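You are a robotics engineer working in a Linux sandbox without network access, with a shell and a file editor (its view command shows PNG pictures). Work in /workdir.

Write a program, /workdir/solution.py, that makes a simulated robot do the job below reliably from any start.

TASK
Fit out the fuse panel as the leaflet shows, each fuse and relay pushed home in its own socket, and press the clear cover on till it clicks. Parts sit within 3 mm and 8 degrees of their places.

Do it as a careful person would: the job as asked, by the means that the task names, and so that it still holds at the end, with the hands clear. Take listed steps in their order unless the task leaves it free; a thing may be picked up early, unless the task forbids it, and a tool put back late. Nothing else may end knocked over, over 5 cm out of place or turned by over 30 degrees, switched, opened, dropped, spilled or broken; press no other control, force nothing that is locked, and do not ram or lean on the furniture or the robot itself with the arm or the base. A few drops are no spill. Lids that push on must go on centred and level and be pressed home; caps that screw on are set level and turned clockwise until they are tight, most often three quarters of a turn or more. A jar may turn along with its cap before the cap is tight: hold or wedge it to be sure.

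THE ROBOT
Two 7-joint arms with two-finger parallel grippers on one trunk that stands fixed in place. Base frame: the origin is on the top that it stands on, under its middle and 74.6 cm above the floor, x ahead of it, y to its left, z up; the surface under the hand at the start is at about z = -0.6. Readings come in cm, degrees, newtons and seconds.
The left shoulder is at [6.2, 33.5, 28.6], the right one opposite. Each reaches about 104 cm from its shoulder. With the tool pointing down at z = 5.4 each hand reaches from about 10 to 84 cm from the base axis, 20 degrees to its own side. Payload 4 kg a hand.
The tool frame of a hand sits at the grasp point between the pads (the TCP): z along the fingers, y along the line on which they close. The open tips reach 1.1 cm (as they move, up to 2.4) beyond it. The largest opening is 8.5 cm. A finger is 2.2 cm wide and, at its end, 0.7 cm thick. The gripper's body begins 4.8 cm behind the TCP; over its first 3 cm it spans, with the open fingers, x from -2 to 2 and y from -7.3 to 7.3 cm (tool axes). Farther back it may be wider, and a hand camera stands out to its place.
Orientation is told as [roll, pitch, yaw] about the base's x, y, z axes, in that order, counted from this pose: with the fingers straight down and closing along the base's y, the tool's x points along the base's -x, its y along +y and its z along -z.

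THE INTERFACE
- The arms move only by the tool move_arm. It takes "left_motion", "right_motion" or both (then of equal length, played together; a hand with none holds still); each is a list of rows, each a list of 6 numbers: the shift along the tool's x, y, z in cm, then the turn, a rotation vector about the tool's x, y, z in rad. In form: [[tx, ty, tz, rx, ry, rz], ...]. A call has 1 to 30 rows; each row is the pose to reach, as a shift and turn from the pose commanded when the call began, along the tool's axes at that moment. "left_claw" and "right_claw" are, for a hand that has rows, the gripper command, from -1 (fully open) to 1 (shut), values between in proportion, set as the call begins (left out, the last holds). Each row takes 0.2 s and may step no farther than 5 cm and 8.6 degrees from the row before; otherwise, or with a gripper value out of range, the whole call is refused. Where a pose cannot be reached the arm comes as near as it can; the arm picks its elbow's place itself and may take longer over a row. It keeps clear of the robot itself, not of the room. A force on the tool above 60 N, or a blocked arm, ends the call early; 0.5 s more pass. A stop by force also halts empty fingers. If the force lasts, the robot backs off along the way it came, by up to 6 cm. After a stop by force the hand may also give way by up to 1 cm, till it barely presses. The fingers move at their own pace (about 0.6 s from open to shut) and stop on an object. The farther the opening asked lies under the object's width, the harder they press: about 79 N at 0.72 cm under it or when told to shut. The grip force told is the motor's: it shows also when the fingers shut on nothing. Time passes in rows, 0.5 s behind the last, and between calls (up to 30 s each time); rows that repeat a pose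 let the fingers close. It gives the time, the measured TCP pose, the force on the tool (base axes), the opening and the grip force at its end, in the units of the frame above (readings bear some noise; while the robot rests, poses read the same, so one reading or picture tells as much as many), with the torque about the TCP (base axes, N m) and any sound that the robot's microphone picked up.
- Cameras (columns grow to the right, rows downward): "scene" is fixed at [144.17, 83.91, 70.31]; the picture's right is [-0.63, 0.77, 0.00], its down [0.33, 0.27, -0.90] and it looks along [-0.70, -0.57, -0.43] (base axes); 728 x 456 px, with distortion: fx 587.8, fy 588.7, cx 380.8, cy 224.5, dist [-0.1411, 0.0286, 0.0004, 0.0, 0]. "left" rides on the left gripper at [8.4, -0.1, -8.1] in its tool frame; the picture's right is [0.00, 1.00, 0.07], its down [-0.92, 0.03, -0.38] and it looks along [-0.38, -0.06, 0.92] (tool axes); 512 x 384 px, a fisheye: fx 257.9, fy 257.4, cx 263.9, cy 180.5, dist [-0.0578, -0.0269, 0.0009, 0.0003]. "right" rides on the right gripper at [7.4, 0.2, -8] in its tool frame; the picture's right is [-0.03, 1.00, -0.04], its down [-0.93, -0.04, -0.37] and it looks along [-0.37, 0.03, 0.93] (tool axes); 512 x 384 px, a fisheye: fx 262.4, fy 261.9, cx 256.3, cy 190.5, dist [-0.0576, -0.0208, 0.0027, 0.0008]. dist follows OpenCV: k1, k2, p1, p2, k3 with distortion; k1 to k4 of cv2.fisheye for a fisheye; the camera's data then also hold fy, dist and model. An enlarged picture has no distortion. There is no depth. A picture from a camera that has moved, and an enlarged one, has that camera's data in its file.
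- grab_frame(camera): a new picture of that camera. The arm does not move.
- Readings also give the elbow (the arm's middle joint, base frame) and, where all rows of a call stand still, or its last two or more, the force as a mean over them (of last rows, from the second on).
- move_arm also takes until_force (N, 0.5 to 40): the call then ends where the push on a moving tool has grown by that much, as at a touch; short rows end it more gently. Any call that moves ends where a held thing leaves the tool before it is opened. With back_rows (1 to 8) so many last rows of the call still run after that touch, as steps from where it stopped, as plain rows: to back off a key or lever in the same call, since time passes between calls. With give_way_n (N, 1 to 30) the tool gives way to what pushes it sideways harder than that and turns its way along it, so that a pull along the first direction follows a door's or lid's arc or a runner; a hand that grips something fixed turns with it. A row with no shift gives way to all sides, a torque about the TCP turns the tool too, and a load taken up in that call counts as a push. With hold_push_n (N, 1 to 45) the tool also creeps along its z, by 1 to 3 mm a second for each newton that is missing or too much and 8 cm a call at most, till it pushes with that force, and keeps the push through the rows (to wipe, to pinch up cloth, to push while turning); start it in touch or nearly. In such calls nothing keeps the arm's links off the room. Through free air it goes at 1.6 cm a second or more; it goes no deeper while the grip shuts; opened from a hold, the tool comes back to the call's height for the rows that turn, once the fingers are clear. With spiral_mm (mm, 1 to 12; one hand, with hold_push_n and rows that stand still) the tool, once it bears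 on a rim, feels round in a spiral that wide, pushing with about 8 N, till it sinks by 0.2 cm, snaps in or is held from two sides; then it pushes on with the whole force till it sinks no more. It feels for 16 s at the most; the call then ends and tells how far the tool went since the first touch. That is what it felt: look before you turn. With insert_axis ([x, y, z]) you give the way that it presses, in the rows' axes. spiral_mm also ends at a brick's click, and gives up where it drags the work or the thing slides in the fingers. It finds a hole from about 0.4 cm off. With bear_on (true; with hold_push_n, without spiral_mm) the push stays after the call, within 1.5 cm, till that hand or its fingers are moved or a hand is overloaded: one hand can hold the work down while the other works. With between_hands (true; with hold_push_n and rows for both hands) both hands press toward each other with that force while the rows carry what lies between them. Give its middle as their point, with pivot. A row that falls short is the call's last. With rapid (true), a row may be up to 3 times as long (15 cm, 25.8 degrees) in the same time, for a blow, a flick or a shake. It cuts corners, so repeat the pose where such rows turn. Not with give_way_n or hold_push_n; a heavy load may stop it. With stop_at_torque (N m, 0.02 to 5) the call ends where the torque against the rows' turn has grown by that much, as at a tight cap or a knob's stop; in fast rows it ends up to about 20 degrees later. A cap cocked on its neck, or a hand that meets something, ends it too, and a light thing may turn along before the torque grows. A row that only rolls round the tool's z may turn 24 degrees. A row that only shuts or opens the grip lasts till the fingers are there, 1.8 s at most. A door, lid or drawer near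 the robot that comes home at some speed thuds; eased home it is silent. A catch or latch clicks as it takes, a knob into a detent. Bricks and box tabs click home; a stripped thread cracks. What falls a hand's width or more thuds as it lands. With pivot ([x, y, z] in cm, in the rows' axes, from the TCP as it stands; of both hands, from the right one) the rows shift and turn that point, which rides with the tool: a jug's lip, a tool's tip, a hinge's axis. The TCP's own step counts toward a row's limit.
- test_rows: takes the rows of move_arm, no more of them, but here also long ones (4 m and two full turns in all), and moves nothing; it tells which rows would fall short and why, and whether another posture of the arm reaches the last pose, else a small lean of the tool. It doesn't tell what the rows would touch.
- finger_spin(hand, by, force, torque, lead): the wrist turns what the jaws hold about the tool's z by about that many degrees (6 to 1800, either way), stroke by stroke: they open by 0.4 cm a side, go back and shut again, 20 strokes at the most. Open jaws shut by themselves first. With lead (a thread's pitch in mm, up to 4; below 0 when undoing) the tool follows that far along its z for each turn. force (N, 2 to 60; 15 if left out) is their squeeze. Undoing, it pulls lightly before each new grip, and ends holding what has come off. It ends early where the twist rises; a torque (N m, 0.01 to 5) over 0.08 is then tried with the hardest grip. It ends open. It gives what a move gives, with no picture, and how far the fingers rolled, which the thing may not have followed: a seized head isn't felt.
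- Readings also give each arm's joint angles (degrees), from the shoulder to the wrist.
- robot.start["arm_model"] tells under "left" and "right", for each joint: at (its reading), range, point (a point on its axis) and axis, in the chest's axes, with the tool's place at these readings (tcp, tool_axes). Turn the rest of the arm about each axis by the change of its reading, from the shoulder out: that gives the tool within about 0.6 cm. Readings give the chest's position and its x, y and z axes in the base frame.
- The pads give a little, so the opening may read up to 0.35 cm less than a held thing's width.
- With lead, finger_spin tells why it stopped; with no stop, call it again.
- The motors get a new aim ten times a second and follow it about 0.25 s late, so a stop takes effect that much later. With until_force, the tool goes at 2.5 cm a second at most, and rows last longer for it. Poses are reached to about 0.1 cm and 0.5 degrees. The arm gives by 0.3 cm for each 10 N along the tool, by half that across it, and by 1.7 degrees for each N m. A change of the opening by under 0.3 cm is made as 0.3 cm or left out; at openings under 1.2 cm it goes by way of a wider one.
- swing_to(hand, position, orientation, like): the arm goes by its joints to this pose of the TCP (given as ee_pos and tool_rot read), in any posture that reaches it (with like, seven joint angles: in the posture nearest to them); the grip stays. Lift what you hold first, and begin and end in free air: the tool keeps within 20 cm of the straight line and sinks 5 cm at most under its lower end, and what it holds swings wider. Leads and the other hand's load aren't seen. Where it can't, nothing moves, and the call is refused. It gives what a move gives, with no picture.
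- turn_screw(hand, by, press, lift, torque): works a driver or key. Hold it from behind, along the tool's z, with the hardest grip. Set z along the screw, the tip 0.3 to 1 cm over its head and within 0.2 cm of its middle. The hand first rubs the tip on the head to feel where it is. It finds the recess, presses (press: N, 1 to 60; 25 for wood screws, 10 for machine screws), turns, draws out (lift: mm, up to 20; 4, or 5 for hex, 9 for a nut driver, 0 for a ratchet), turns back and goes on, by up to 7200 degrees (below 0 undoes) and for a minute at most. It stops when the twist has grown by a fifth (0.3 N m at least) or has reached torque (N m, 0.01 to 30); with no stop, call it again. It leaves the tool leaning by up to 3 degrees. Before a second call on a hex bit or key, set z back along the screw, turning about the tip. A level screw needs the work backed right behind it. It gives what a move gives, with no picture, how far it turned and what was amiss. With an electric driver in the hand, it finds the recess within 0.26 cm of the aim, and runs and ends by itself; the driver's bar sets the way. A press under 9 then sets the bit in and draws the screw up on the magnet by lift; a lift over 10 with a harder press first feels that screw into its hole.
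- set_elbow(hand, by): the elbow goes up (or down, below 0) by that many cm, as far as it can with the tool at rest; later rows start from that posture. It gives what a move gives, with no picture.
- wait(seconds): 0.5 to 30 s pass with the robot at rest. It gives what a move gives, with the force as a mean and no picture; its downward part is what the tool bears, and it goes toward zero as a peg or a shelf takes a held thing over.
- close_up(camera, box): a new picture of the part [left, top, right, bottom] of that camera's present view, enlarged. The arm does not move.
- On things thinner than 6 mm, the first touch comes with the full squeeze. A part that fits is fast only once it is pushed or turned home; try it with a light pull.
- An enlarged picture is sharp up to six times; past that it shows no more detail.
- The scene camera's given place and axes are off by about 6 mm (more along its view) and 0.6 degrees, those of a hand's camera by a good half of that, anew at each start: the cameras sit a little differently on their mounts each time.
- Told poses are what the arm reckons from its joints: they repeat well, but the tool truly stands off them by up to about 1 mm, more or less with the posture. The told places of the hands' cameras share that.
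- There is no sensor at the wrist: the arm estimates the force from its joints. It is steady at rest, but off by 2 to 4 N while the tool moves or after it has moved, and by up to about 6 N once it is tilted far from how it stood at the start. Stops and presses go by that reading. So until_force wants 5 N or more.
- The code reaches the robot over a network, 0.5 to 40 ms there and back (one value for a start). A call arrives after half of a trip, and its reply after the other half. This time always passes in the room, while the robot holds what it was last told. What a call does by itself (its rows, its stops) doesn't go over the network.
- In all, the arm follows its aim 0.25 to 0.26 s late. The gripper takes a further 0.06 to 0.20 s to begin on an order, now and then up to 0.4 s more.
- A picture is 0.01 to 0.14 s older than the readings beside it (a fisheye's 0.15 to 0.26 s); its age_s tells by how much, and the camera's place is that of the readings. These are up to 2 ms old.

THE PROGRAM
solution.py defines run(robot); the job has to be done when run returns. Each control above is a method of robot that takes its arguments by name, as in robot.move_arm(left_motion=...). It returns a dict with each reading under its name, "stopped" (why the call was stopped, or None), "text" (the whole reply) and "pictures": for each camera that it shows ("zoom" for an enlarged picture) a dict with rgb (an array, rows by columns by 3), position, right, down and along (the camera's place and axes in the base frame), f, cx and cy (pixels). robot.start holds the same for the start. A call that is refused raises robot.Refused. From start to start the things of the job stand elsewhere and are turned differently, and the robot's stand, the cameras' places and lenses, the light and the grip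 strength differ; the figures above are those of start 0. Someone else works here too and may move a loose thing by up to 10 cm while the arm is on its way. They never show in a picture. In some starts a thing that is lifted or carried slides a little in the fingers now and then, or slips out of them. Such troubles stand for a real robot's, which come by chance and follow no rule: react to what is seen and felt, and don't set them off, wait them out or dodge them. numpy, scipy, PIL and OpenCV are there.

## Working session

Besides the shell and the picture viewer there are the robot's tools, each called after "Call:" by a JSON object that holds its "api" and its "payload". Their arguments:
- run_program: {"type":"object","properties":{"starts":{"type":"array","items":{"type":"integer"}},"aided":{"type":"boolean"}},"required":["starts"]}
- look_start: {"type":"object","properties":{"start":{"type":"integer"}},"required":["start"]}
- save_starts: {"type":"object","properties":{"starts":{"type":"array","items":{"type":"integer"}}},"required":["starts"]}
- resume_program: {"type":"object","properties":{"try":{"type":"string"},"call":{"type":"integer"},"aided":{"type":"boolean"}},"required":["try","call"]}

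Start 0 reads:
time: 0.0
left_ee_pos: [45.14, 8.6, 32.53]
left_tool_rot: [0.0, 0.0, 0.0]
left_force: [0.0, 0.0, 0.0]
left_moment: [0.0, 0.0, 0.0]
left_opening: 8.51
left_finger_force: 0.1
left_joint angles: [18.7, 22.4, -20.1, 76.6, 7.6, 82.4, 141.6]
left_elbow: [21.1, 28.48, 67.6]
right_ee_pos: [37.18, -26.98, 34.4]
right_tool_rot: [0.0, 0.0, 0.1]
right_force: [0.0, 0.0, 0.0]
right_moment: [0.0, 0.0, 0.0]
right_opening: 8.51
right_finger_force: 0.1
right_joint angles: [118.4, -30.6, 72.5, 100.2, 29.1, 89.9, 131.6]
right_elbow: [16.79, -50.91, 65.09]
chest position: [-0.0, 0.0, 28.58]
chest axes: [[1.0, 0.0003, 0.0], [-0.0003, 1.0, 0.0], [0.0, 0.0, 1.0]]
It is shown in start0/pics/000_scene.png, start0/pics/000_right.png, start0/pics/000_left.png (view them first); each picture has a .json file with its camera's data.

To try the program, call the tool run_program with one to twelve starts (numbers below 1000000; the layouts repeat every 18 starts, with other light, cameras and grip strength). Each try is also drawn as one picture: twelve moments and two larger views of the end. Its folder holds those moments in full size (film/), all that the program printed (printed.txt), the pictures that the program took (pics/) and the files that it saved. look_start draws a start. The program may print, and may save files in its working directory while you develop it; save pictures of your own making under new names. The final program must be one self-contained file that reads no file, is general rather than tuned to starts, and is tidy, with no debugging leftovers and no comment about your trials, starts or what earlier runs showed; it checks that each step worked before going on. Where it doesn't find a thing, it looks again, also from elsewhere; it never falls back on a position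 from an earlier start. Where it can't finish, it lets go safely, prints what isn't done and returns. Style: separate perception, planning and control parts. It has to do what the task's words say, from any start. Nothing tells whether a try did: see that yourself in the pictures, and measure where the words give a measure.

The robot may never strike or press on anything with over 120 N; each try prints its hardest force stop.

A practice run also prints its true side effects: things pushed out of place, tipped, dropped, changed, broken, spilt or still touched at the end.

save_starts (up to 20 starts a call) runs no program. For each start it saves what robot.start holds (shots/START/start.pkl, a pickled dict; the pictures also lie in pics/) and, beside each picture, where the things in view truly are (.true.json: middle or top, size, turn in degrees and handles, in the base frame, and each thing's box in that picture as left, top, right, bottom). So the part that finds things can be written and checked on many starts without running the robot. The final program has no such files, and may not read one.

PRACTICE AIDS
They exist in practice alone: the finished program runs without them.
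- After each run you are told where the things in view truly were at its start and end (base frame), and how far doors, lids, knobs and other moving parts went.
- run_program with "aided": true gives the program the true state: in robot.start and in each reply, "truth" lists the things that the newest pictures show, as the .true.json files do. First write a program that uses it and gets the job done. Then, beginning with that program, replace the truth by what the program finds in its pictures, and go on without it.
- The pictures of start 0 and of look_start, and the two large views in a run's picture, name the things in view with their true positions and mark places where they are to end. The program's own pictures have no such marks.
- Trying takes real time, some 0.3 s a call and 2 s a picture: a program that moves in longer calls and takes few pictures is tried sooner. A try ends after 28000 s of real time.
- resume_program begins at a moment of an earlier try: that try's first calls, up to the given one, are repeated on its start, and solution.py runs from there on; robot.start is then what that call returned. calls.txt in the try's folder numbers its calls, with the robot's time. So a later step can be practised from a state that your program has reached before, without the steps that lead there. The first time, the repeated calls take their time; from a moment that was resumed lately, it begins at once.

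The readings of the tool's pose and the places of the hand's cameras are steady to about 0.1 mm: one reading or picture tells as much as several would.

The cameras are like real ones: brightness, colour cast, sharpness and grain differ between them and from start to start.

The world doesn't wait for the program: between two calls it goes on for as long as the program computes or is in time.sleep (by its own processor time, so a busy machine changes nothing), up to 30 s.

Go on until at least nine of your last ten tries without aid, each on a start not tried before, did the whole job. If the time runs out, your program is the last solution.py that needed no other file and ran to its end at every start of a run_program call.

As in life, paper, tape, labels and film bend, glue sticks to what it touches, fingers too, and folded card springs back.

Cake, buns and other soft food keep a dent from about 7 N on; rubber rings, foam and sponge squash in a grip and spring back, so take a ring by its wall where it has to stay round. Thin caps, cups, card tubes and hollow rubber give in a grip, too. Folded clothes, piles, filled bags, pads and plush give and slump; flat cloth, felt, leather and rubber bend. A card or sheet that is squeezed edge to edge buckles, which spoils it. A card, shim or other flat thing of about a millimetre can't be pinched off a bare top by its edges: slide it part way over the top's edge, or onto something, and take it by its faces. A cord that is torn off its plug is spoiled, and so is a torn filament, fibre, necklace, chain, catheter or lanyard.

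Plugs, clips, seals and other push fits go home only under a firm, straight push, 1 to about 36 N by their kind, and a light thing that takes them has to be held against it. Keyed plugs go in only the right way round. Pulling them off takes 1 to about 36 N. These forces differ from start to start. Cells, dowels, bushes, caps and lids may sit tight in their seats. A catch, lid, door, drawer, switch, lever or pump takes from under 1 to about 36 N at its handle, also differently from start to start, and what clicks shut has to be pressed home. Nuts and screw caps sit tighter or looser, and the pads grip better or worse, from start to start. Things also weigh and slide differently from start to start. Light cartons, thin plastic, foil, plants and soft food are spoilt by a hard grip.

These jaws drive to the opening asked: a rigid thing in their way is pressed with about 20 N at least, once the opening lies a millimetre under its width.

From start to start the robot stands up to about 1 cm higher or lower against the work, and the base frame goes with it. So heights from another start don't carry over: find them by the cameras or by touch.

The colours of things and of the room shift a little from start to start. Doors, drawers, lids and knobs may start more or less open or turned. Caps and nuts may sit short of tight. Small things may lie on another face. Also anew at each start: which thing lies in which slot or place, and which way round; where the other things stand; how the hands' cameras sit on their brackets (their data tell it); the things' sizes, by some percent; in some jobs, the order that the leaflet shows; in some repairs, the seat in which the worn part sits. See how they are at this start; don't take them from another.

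```bash
cd /workdir; ls -laR . | head -50; cat start0/pics/*.json; nproc; free -g; python3 -c "import cv2, numpy, scipy; print(cv2.__version__, numpy.__version__, scipy.__version__)"; pip list 2>/dev/null
```

```text
.:
total 16
drwxr-xr-x  4 agent agent 4096 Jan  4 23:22 .
drwxr-xr-x 22 root  root  4096 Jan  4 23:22 ..
drwxr-xr-x  2 agent agent 4096 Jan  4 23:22 pics
drwxr-xr-x  3 agent agent 4096 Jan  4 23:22 start0

./pics:
total 8
drwxr-xr-x 2 agent agent 4096 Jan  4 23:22 .
drwxr-xr-x 4 agent agent 4096 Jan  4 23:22 ..

./start0:
total 12
drwxr-xr-x 3 agent agent 4096 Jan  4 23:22 .
drwxr-xr-x 4 agent agent 4096 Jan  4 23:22 ..
drwxr-xr-x 2 agent agent 4096 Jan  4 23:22 pics

./start0/pics:
total 1164
drwxr-xr-x 2 agent agent   4096 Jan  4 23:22 .
drwxr-xr-x 3 agent agent   4096 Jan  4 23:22 ..
-rw-r--r-- 1 agent agent    273 Jan  1  1970 000_left.json
-rw-r--r-- 1 agent agent 323500 Jan  1  1970 000_left.png
-rw-r--r-- 1 agent agent    272 Jan  1  1970 000_right.json
-rw-r--r-- 1 agent agent 300236 Jan  1  1970 000_right.png
-rw-r--r-- 1 agent agent    269 Jan  1  1970 000_scene.json
-rw-r--r-- 1 agent agent 540875 Jan  1  1970 000_scene.png
{"position": [36.82, 8.38, 40.48], "right": [-0.0004, 0.9978, -0.0665], "down": [0.9241, 0.0257, 0.3812], "along": [0.3821, -0.0613, -0.9221], "f": 257.9, "cx": 263.9, "cy": 180.5, "fy": 257.4, "dist": [-0.0578, -0.0269, 0.0009, 0.0003], "model": "fisheye", "age_s": 0.203}{"position": [29.85, -26.72, 42.37], "right": [0.0245, 0.9988, 0.0415], "down": [0.9269, -0.0381, 0.3733], "along": [0.3744, 0.0293, -0.9268], "f": 262.4, "cx": 256.3, "cy": 190.5, "fy": 261.9, "dist": [-0.0576, -0.0208, 0.0027, 0.0008], "model": "fisheye", "age_s": 0.22}{"position": [144.17, 83.91, 70.31], "right": [-0.6346, 0.7728, 0.0], "down": [0.3337, 0.274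, -0.902], "along": [-0.6971, -0.5724, -0.4318], "f": 587.8, "cx": 380.8, "cy": 224.5, "fy": 588.7, "dist": [-0.1411, 0.0286, 0.0004, 0.0, 0], "model": "radial", "age_s": 0.042}2
               total        used        free      shared  buff/cache   available
Mem:               3           0           3           0           0           3
Swap:              0           0           0
4.12.0 2.3.5 1.16.1
```

View /workdir/start0/pics/000_scene.png

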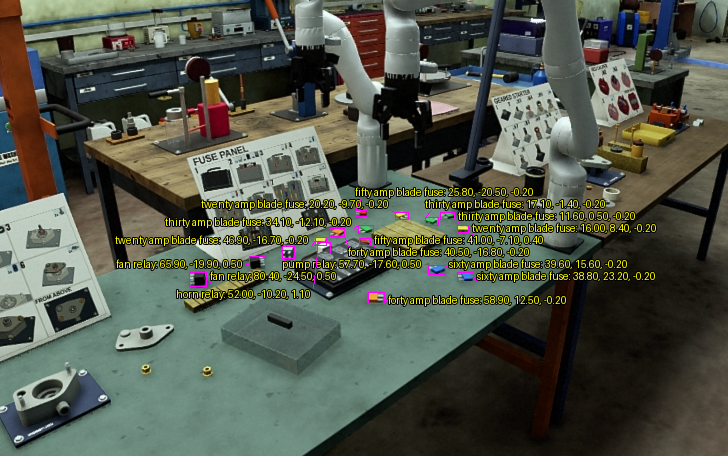

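View /workdir/start0/pics/000_right.png

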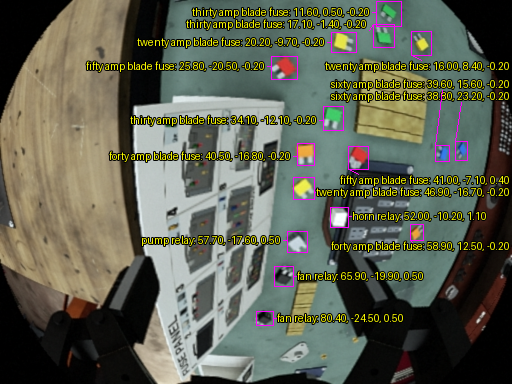

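View /workdir/start0/pics/000_left.png

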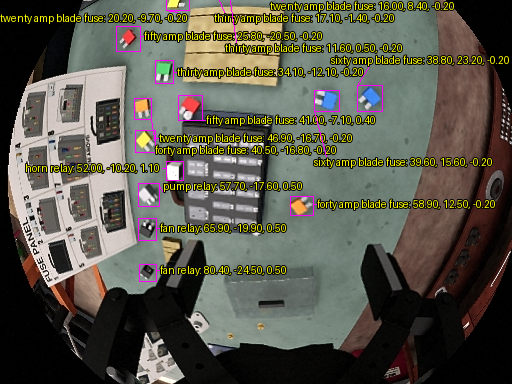

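Call:
{"api": "save_starts", "payload": {"starts": [0,1,2,3,4,5,6,7,8,9,10,11,12,13,14,15,16,17]}}

```text
shots/0: start.pkl, pics/000_scene.true.json, pics/000_right.true.json, pics/000_left.true.json
shots/1: start.pkl, pics/000_scene.true.json, pics/000_right.true.json, pics/000_left.true.json
shots/2: start.pkl, pics/000_scene.true.json, pics/000_right.true.json, pics/000_left.true.json
shots/3: start.pkl, pics/000_scene.true.json, pics/000_right.true.json, pics/000_left.true.json
shots/4: start.pkl, pics/000_scene.true.json, pics/000_right.true.json, pics/000_left.true.json
shots/5: start.pkl, pics/000_scene.true.json, pics/000_right.true.json, pics/000_left.true.json
shots/6: start.pkl, pics/000_scene.true.json, pics/000_right.true.json, pics/000_left.true.json
shots/7: start.pkl, pics/000_scene.true.json, pics/000_right.true.json, pics/000_left.true.json
shots/8: start.pkl, pics/000_scene.true.json, pics/000_right.true.json, pics/000_left.true.json
shots/9: start.pkl, pics/000_scene.true.json, pics/000_right.true.json, pics/000_left.true.json
shots/10: start.pkl, pics/000_scene.true.json, pics/000_right.true.json, pics/000_left.true.json
shots/11: start.pkl, pics/000_scene.true.json, pics/000_right.true.json, pics/000_left.true.json
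shots/12: start.pkl, pics/000_scene.true.json, pics/000_right.true.json, pics/000_left.true.json
shots/13: start.pkl, pics/000_scene.true.json, pics/000_right.true.json, pics/000_left.true.json
shots/14: start.pkl, pics/000_scene.true.json, pics/000_right.true.json, pics/000_left.true.json
shots/15: start.pkl, pics/000_scene.true.json, pics/000_right.true.json, pics/000_left.true.json
shots/16: start.pkl, pics/000_scene.true.json, pics/000_right.true.json, pics/000_left.true.json
shots/17: start.pkl, pics/000_scene.true.json, pics/000_right.true.json, pics/000_left.true.json
```

```bash
cd /workdir; ls -la shots/0 shots/0/pics; cat shots/0/pics/000_scene.true.json; echo; python3 -c "
import pickle
d=pickle.load(open('shots/0/start.pkl','rb'))
for k,v in d.items():
    if k=='pictures':
        for c,p in v.items(): print(c,{kk:(vv if kk!='rgb' else vv.shape) for kk,vv in p.items()})
    else: print(k,':',v)
"
```

```text
shots/0:
total 2144
drwxr-xr-x  3 agent agent    4096 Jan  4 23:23 .
drwxr-xr-x 20 agent agent    4096 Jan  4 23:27 ..
drwxr-xr-x  2 agent agent    4096 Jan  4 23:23 pics
-rw-r--r--  1 agent agent 2180436 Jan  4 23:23 start.pkl

shots/0/pics:
total 1128
drwxr-xr-x 2 agent agent   4096 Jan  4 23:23 .
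drwxr-xr-x 3 agent agent   4096 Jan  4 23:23 ..
-rw-r--r-- 1 agent agent    273 Jan  1  1970 000_left.json
-rw-r--r-- 1 agent agent 305186 Jan  1  1970 000_left.png
-rw-r--r-- 1 agent agent   2716 Jan  1  1970 000_left.true.json
-rw-r--r-- 1 agent agent    272 Jan  1  1970 000_right.json
-rw-r--r-- 1 agent agent 277024 Jan  1  1970 000_right.png
-rw-r--r-- 1 agent agent   2715 Jan  1  1970 000_right.true.json
-rw-r--r-- 1 agent agent    269 Jan  1  1970 000_scene.json
-rw-r--r-- 1 agent agent 534743 Jan  1  1970 000_scene.png
-rw-r--r-- 1 agent agent   2726 Jan  1  1970 000_scene.true.json
{"time_s": 0.0, "things": [{"name": "fifty amp blade fuse", "centre": [41.0, -7.1, 0.4], "size": [0.8, 2.8, 3.3], "yaw": 175.0, "tilt": 106, "foot_top_z": [-0.6, 1.5], "box": [359, 238, 370, 245]}, {"name": "twenty amp blade fuse", "centre": [46.9, -16.7, -0.2], "size": [0.8, 2.8, 3.3], "yaw": 38.0, "tilt": 90, "foot_top_z": [-0.6, 0.2], "box": [315, 237, 326, 245]}, {"name": "thirty amp blade fuse", "centre": [34.1, -12.1, -0.2], "size": [0.8, 2.8, 3.3], "yaw": 167.0, "tilt": 90, "foot_top_z": [-0.6, 0.2], "box": [358, 225, 373, 233]}, {"name": "sixty amp blade fuse", "centre": [38.8, 23.2, -0.2], "size": [0.8, 2.8, 3.3], "yaw": 137.0, "tilt": 90, "foot_top_z": [-0.6, 0.2], "box": [457, 272, 473, 281]}, {"name": "forty amp blade fuse", "centre": [58.9, 12.5, -0.2], "size": [0.8, 2.8, 3.3], "yaw": 127.0, "tilt": 90, "foot_top_z": [-0.6, 0.2], "box": [368, 292, 384, 303]}, {"name": "twenty amp blade fuse", "centre": [16.0, 8.4, -0.2], "size": [0.8, 2.8, 3.3], "yaw": -143.0, "tilt": 90, "foot_top_z": [-0.6, 0.2], "box": [457, 225, 468, 232]}, {"name": "thirty amp blade fuse", "centre": [17.1, -1.4, -0.2], "size": [0.8, 2.8, 3.3], "yaw": -173.0, "tilt": 90, "foot_top_z": [-0.6, 0.2], "box":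 [425, 217, 438, 225]}, {"name": "forty amp blade fuse", "centre": [40.5, -16.8, -0.2], "size": [0.8, 2.8, 3.3], "yaw": 6.0, "tilt": 90, "foot_top_z": [-0.6, 0.2], "box": [329, 228, 344, 236]}, {"name": "twenty amp blade fuse", "centre": [20.2, -9.7, -0.2], "size": [0.8, 2.8, 3.3], "yaw": 76.0, "tilt": 90, "foot_top_z": [-0.6, 0.2], "box": [395, 212, 408, 219]}, {"name": "fifty amp blade fuse", "centre": [25.8, -20.5, -0.2], "size": [0.8, 2.8, 3.3], "yaw": -54.0, "tilt": 90, "foot_top_z": [-0.6, 0.2], "box": [355, 210, 367, 216]}, {"name": "thirty amp blade fuse", "centre": [11.6, 0.5, -0.2], "size": [0.8, 2.8, 3.3], "yaw": -28.0, "tilt": 90, "foot_top_z": [-0.6, 0.2], "box": [440, 212, 454, 219]}, {"name": "sixty amp blade fuse", "centre": [39.6, 15.6, -0.2], "size": [0.8, 2.8, 3.3], "yaw": -105.0, "tilt": 90, "foot_top_z": [-0.6, 0.2], "box": [428, 265, 445, 274]}, {"name": "pump relay", "centre": [57.7, -17.6, 0.5], "size": [2.3, 2.7, 3.5], "yaw": 36.0, "tilt": 90, "foot_top_z": [-0.6, 1.7], "box": [282, 246, 294, 258]}, {"name": "fan relay", "centre": [80.4, -24.5, 0.5], "size": [2.3, 2.7, 3.5], "yaw": -41.0, "tilt": 90, "foot_top_z": [-0.6, 1.7], "box": [189, 272, 206, 286]}, {"name": "horn relay", "centre": [52.0, -10.2, 1.1], "size": [2.3, 2.7, 3.5], "yaw": -96.0, "tilt": 0, "foot_top_z": [-0.6, 2.8], "box": [317, 242, 330, 253]}, {"name": "fan relay", "centre": [65.9, -19.9, 0.5], "size": [2.3, 2.7, 3.5], "yaw": 150.0, "tilt": 90, "foot_top_z": [-0.6, 1.7], "box": [249, 256, 265, 269]}]}
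stopped : None
text : time: 0.0
left_ee_pos: [45.14, 8.6, 32.53]
left_tool_rot: [0.0, 0.0, 0.0]
left_force: [0.0, 0.0, 0.0]
left_moment: [0.0, 0.0, 0.0]
left_opening: 8.51
left_finger_force: 0.1
left_joint angles: [18.7, 22.4, -20.1, 76.6, 7.6, 82.4, 141.6]
left_elbow: [21.1, 28.48, 67.6]
right_ee_pos: [37.18, -26.98, 34.4]
right_tool_rot: [0.0, 0.0, 0.1]
right_force: [0.0, 0.0, 0.0]
right_moment: [0.0, 0.0, 0.0]
right_opening: 8.51
right_finger_force: 0.1
right_joint angles: [118.4, -30.6, 72.5, 100.2, 29.1, 89.9, 131.6]
right_elbow: [16.79, -50.91, 65.09]
chest position: [-0.0, 0.0, 28.58]
chest axes: [[1.0, 0.0003, 0.0], [-0.0003, 1.0, 0.0], [0.0, 0.0, 1.0]]
time : 0.0
left_ee_pos : [45.14, 8.6, 32.53]
left_tool_rot : [0.0, 0.0, 0.0]
left_force : [0.0, 0.0, 0.0]
left_moment : [0.0, 0.0, 0.0]
left_opening : 8.51
left_finger_force : 0.1
left_joint angles : [18.7, 22.4, -20.1, 76.6, 7.6, 82.4, 141.6]
left_elbow : [21.1, 28.48, 67.6]
right_ee_pos : [37.18, -26.98, 34.4]
right_tool_rot : [0.0, 0.0, 0.1]
right_force : [0.0, 0.0, 0.0]
right_moment : [0.0, 0.0, 0.0]
right_opening : 8.51
right_finger_force : 0.1
right_joint angles : [118.4, -30.6, 72.5, 100.2, 29.1, 89.9, 131.6]
right_elbow : [16.79, -50.91, 65.09]
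chest position : [-0.0, 0.0, 28.58]
chest axes : [[1.0, 0.0003, 0.0], [-0.0003, 1.0, 0.0], [0.0, 0.0, 1.0]]
scene {'position': array([144.17,  83.91,  70.31]), 'right': array([-0.6346,  0.7728,  0.    ]), 'down': array([ 0.3337,  0.274 , -0.902 ]), 'along': array([-0.6971, -0.5724, -0.4318]), 'f': 587.8, 'cx': 380.8, 'cy': 224.5, 'fy': 588.7, 'dist': array([-0.1411,  0.0286,  0.0004,  0.    ,  0.    ]), 'model': 'radial', 'age_s': 0.042, 'rgb': (456, 728, 3)}
right {'position': array([ 29.85, -26.72,  42.37]), 'right': array([0.0245, 0.9988, 0.0415]), 'down': array([ 0.9269, -0.0381,  0.3733]), 'along': array([ 0.3744,  0.0293, -0.9268]), 'f': 262.4, 'cx': 256.3, 'cy': 190.5, 'fy': 261.9, 'dist': array([-0.0576, -0.0208,  0.0027,  0.0008]), 'model': 'fisheye', 'age_s': 0.22, 'rgb': (384, 512, 3)}
left {'position': array([36.82,  8.38, 40.48]), 'right': array([-4.000e-04,  9.978e-01, -6.650e-02]), 'down': array([0.9241, 0.0257, 0.3812]), 'along': array([ 0.3821, -0.0613, -0.9221]), 'f': 257.9, 'cx': 263.9, 'cy': 180.5, 'fy': 257.4, 'dist': array([-0.0578, -0.0269,  0.0009,  0.0003]), 'model': 'fisheye', 'age_s': 0.203, 'rgb': (384, 512, 3)}
arm_model : {'left': {'at': [18.71, 22.35, -20.12, 76.59, 7.57, 82.36, 141.57], 'range': [[-175.0, 175.0], [-126.0, 126.0], [-175.0, 175.0], [2.0, 145.0], [-175.0, 175.0], [-117.0, 117.0], [-175.0, 175.0]], 'point': [[6.0, 33.0, -12.83], [6.17, 33.51, 0.0], [13.96, 31.55, 19.46], [21.15, 28.48, 39.0], [36.95, 15.13, 36.31], [45.16, 8.59, 34.9], [45.15, 8.58, 18.16]], 'axis': [[0.0, 0.0, -1.0], [0.3207, 0.9472, 0.0], [0.3602, -0.122, 0.9248], [0.6025, 0.7873, -0.1308], [0.7763, -0.6161, -0.133], [0.6216, 0.7833, -0.0003], [-0.0002, -0.0002, -1.0]], 'slides': [False, False, False, False, False, False, False], 'tcp': [45.14, 8.57, 3.95],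 'tool_axes': [[-1.0, 0.0001, 0.0002], [0.0001, 1.0, -0.0002], [-0.0002, -0.0002, -1.0]]}, 'right': {'at': [118.36, -30.65, 72.5, 100.21, 29.1, 89.92, 131.58], 'range': [[-175.0, 175.0], [-126.0, 126.0], [-175.0, 175.0], [2.0, 145.0], [-175.0, 175.0], [-117.0, 117.0], [-175.0, 175.0]], 'point': [[6.0, -33.0, -12.83], [6.47, -32.74, 0.0], [12.13, -41.88, 18.1], [16.81, -50.95, 36.51], [30.19, -34.96, 36.79], [37.19, -27.01, 36.77], [37.18, -27.0, 20.02]], 'axis': [[0.0, 0.0, 1.0], [-0.88, -0.475, 0.0], [-0.2421, 0.4486, -0.8603], [-0.6543, 0.5792, 0.4862], [-0.6621, -0.7494, 0.0017], [-0.7494, 0.6621, -0.0002], [0.0, 0.0003, 1.0]], 'slides': [False, False, False, False, False, False, False], 'tcp': [37.18, -27.01, 5.82], 'tool_axes': [[-1.0, -0.002, 0.0], [-0.002, 1.0, -0.0003], [0.0, -0.0003, -1.0]]}}
```

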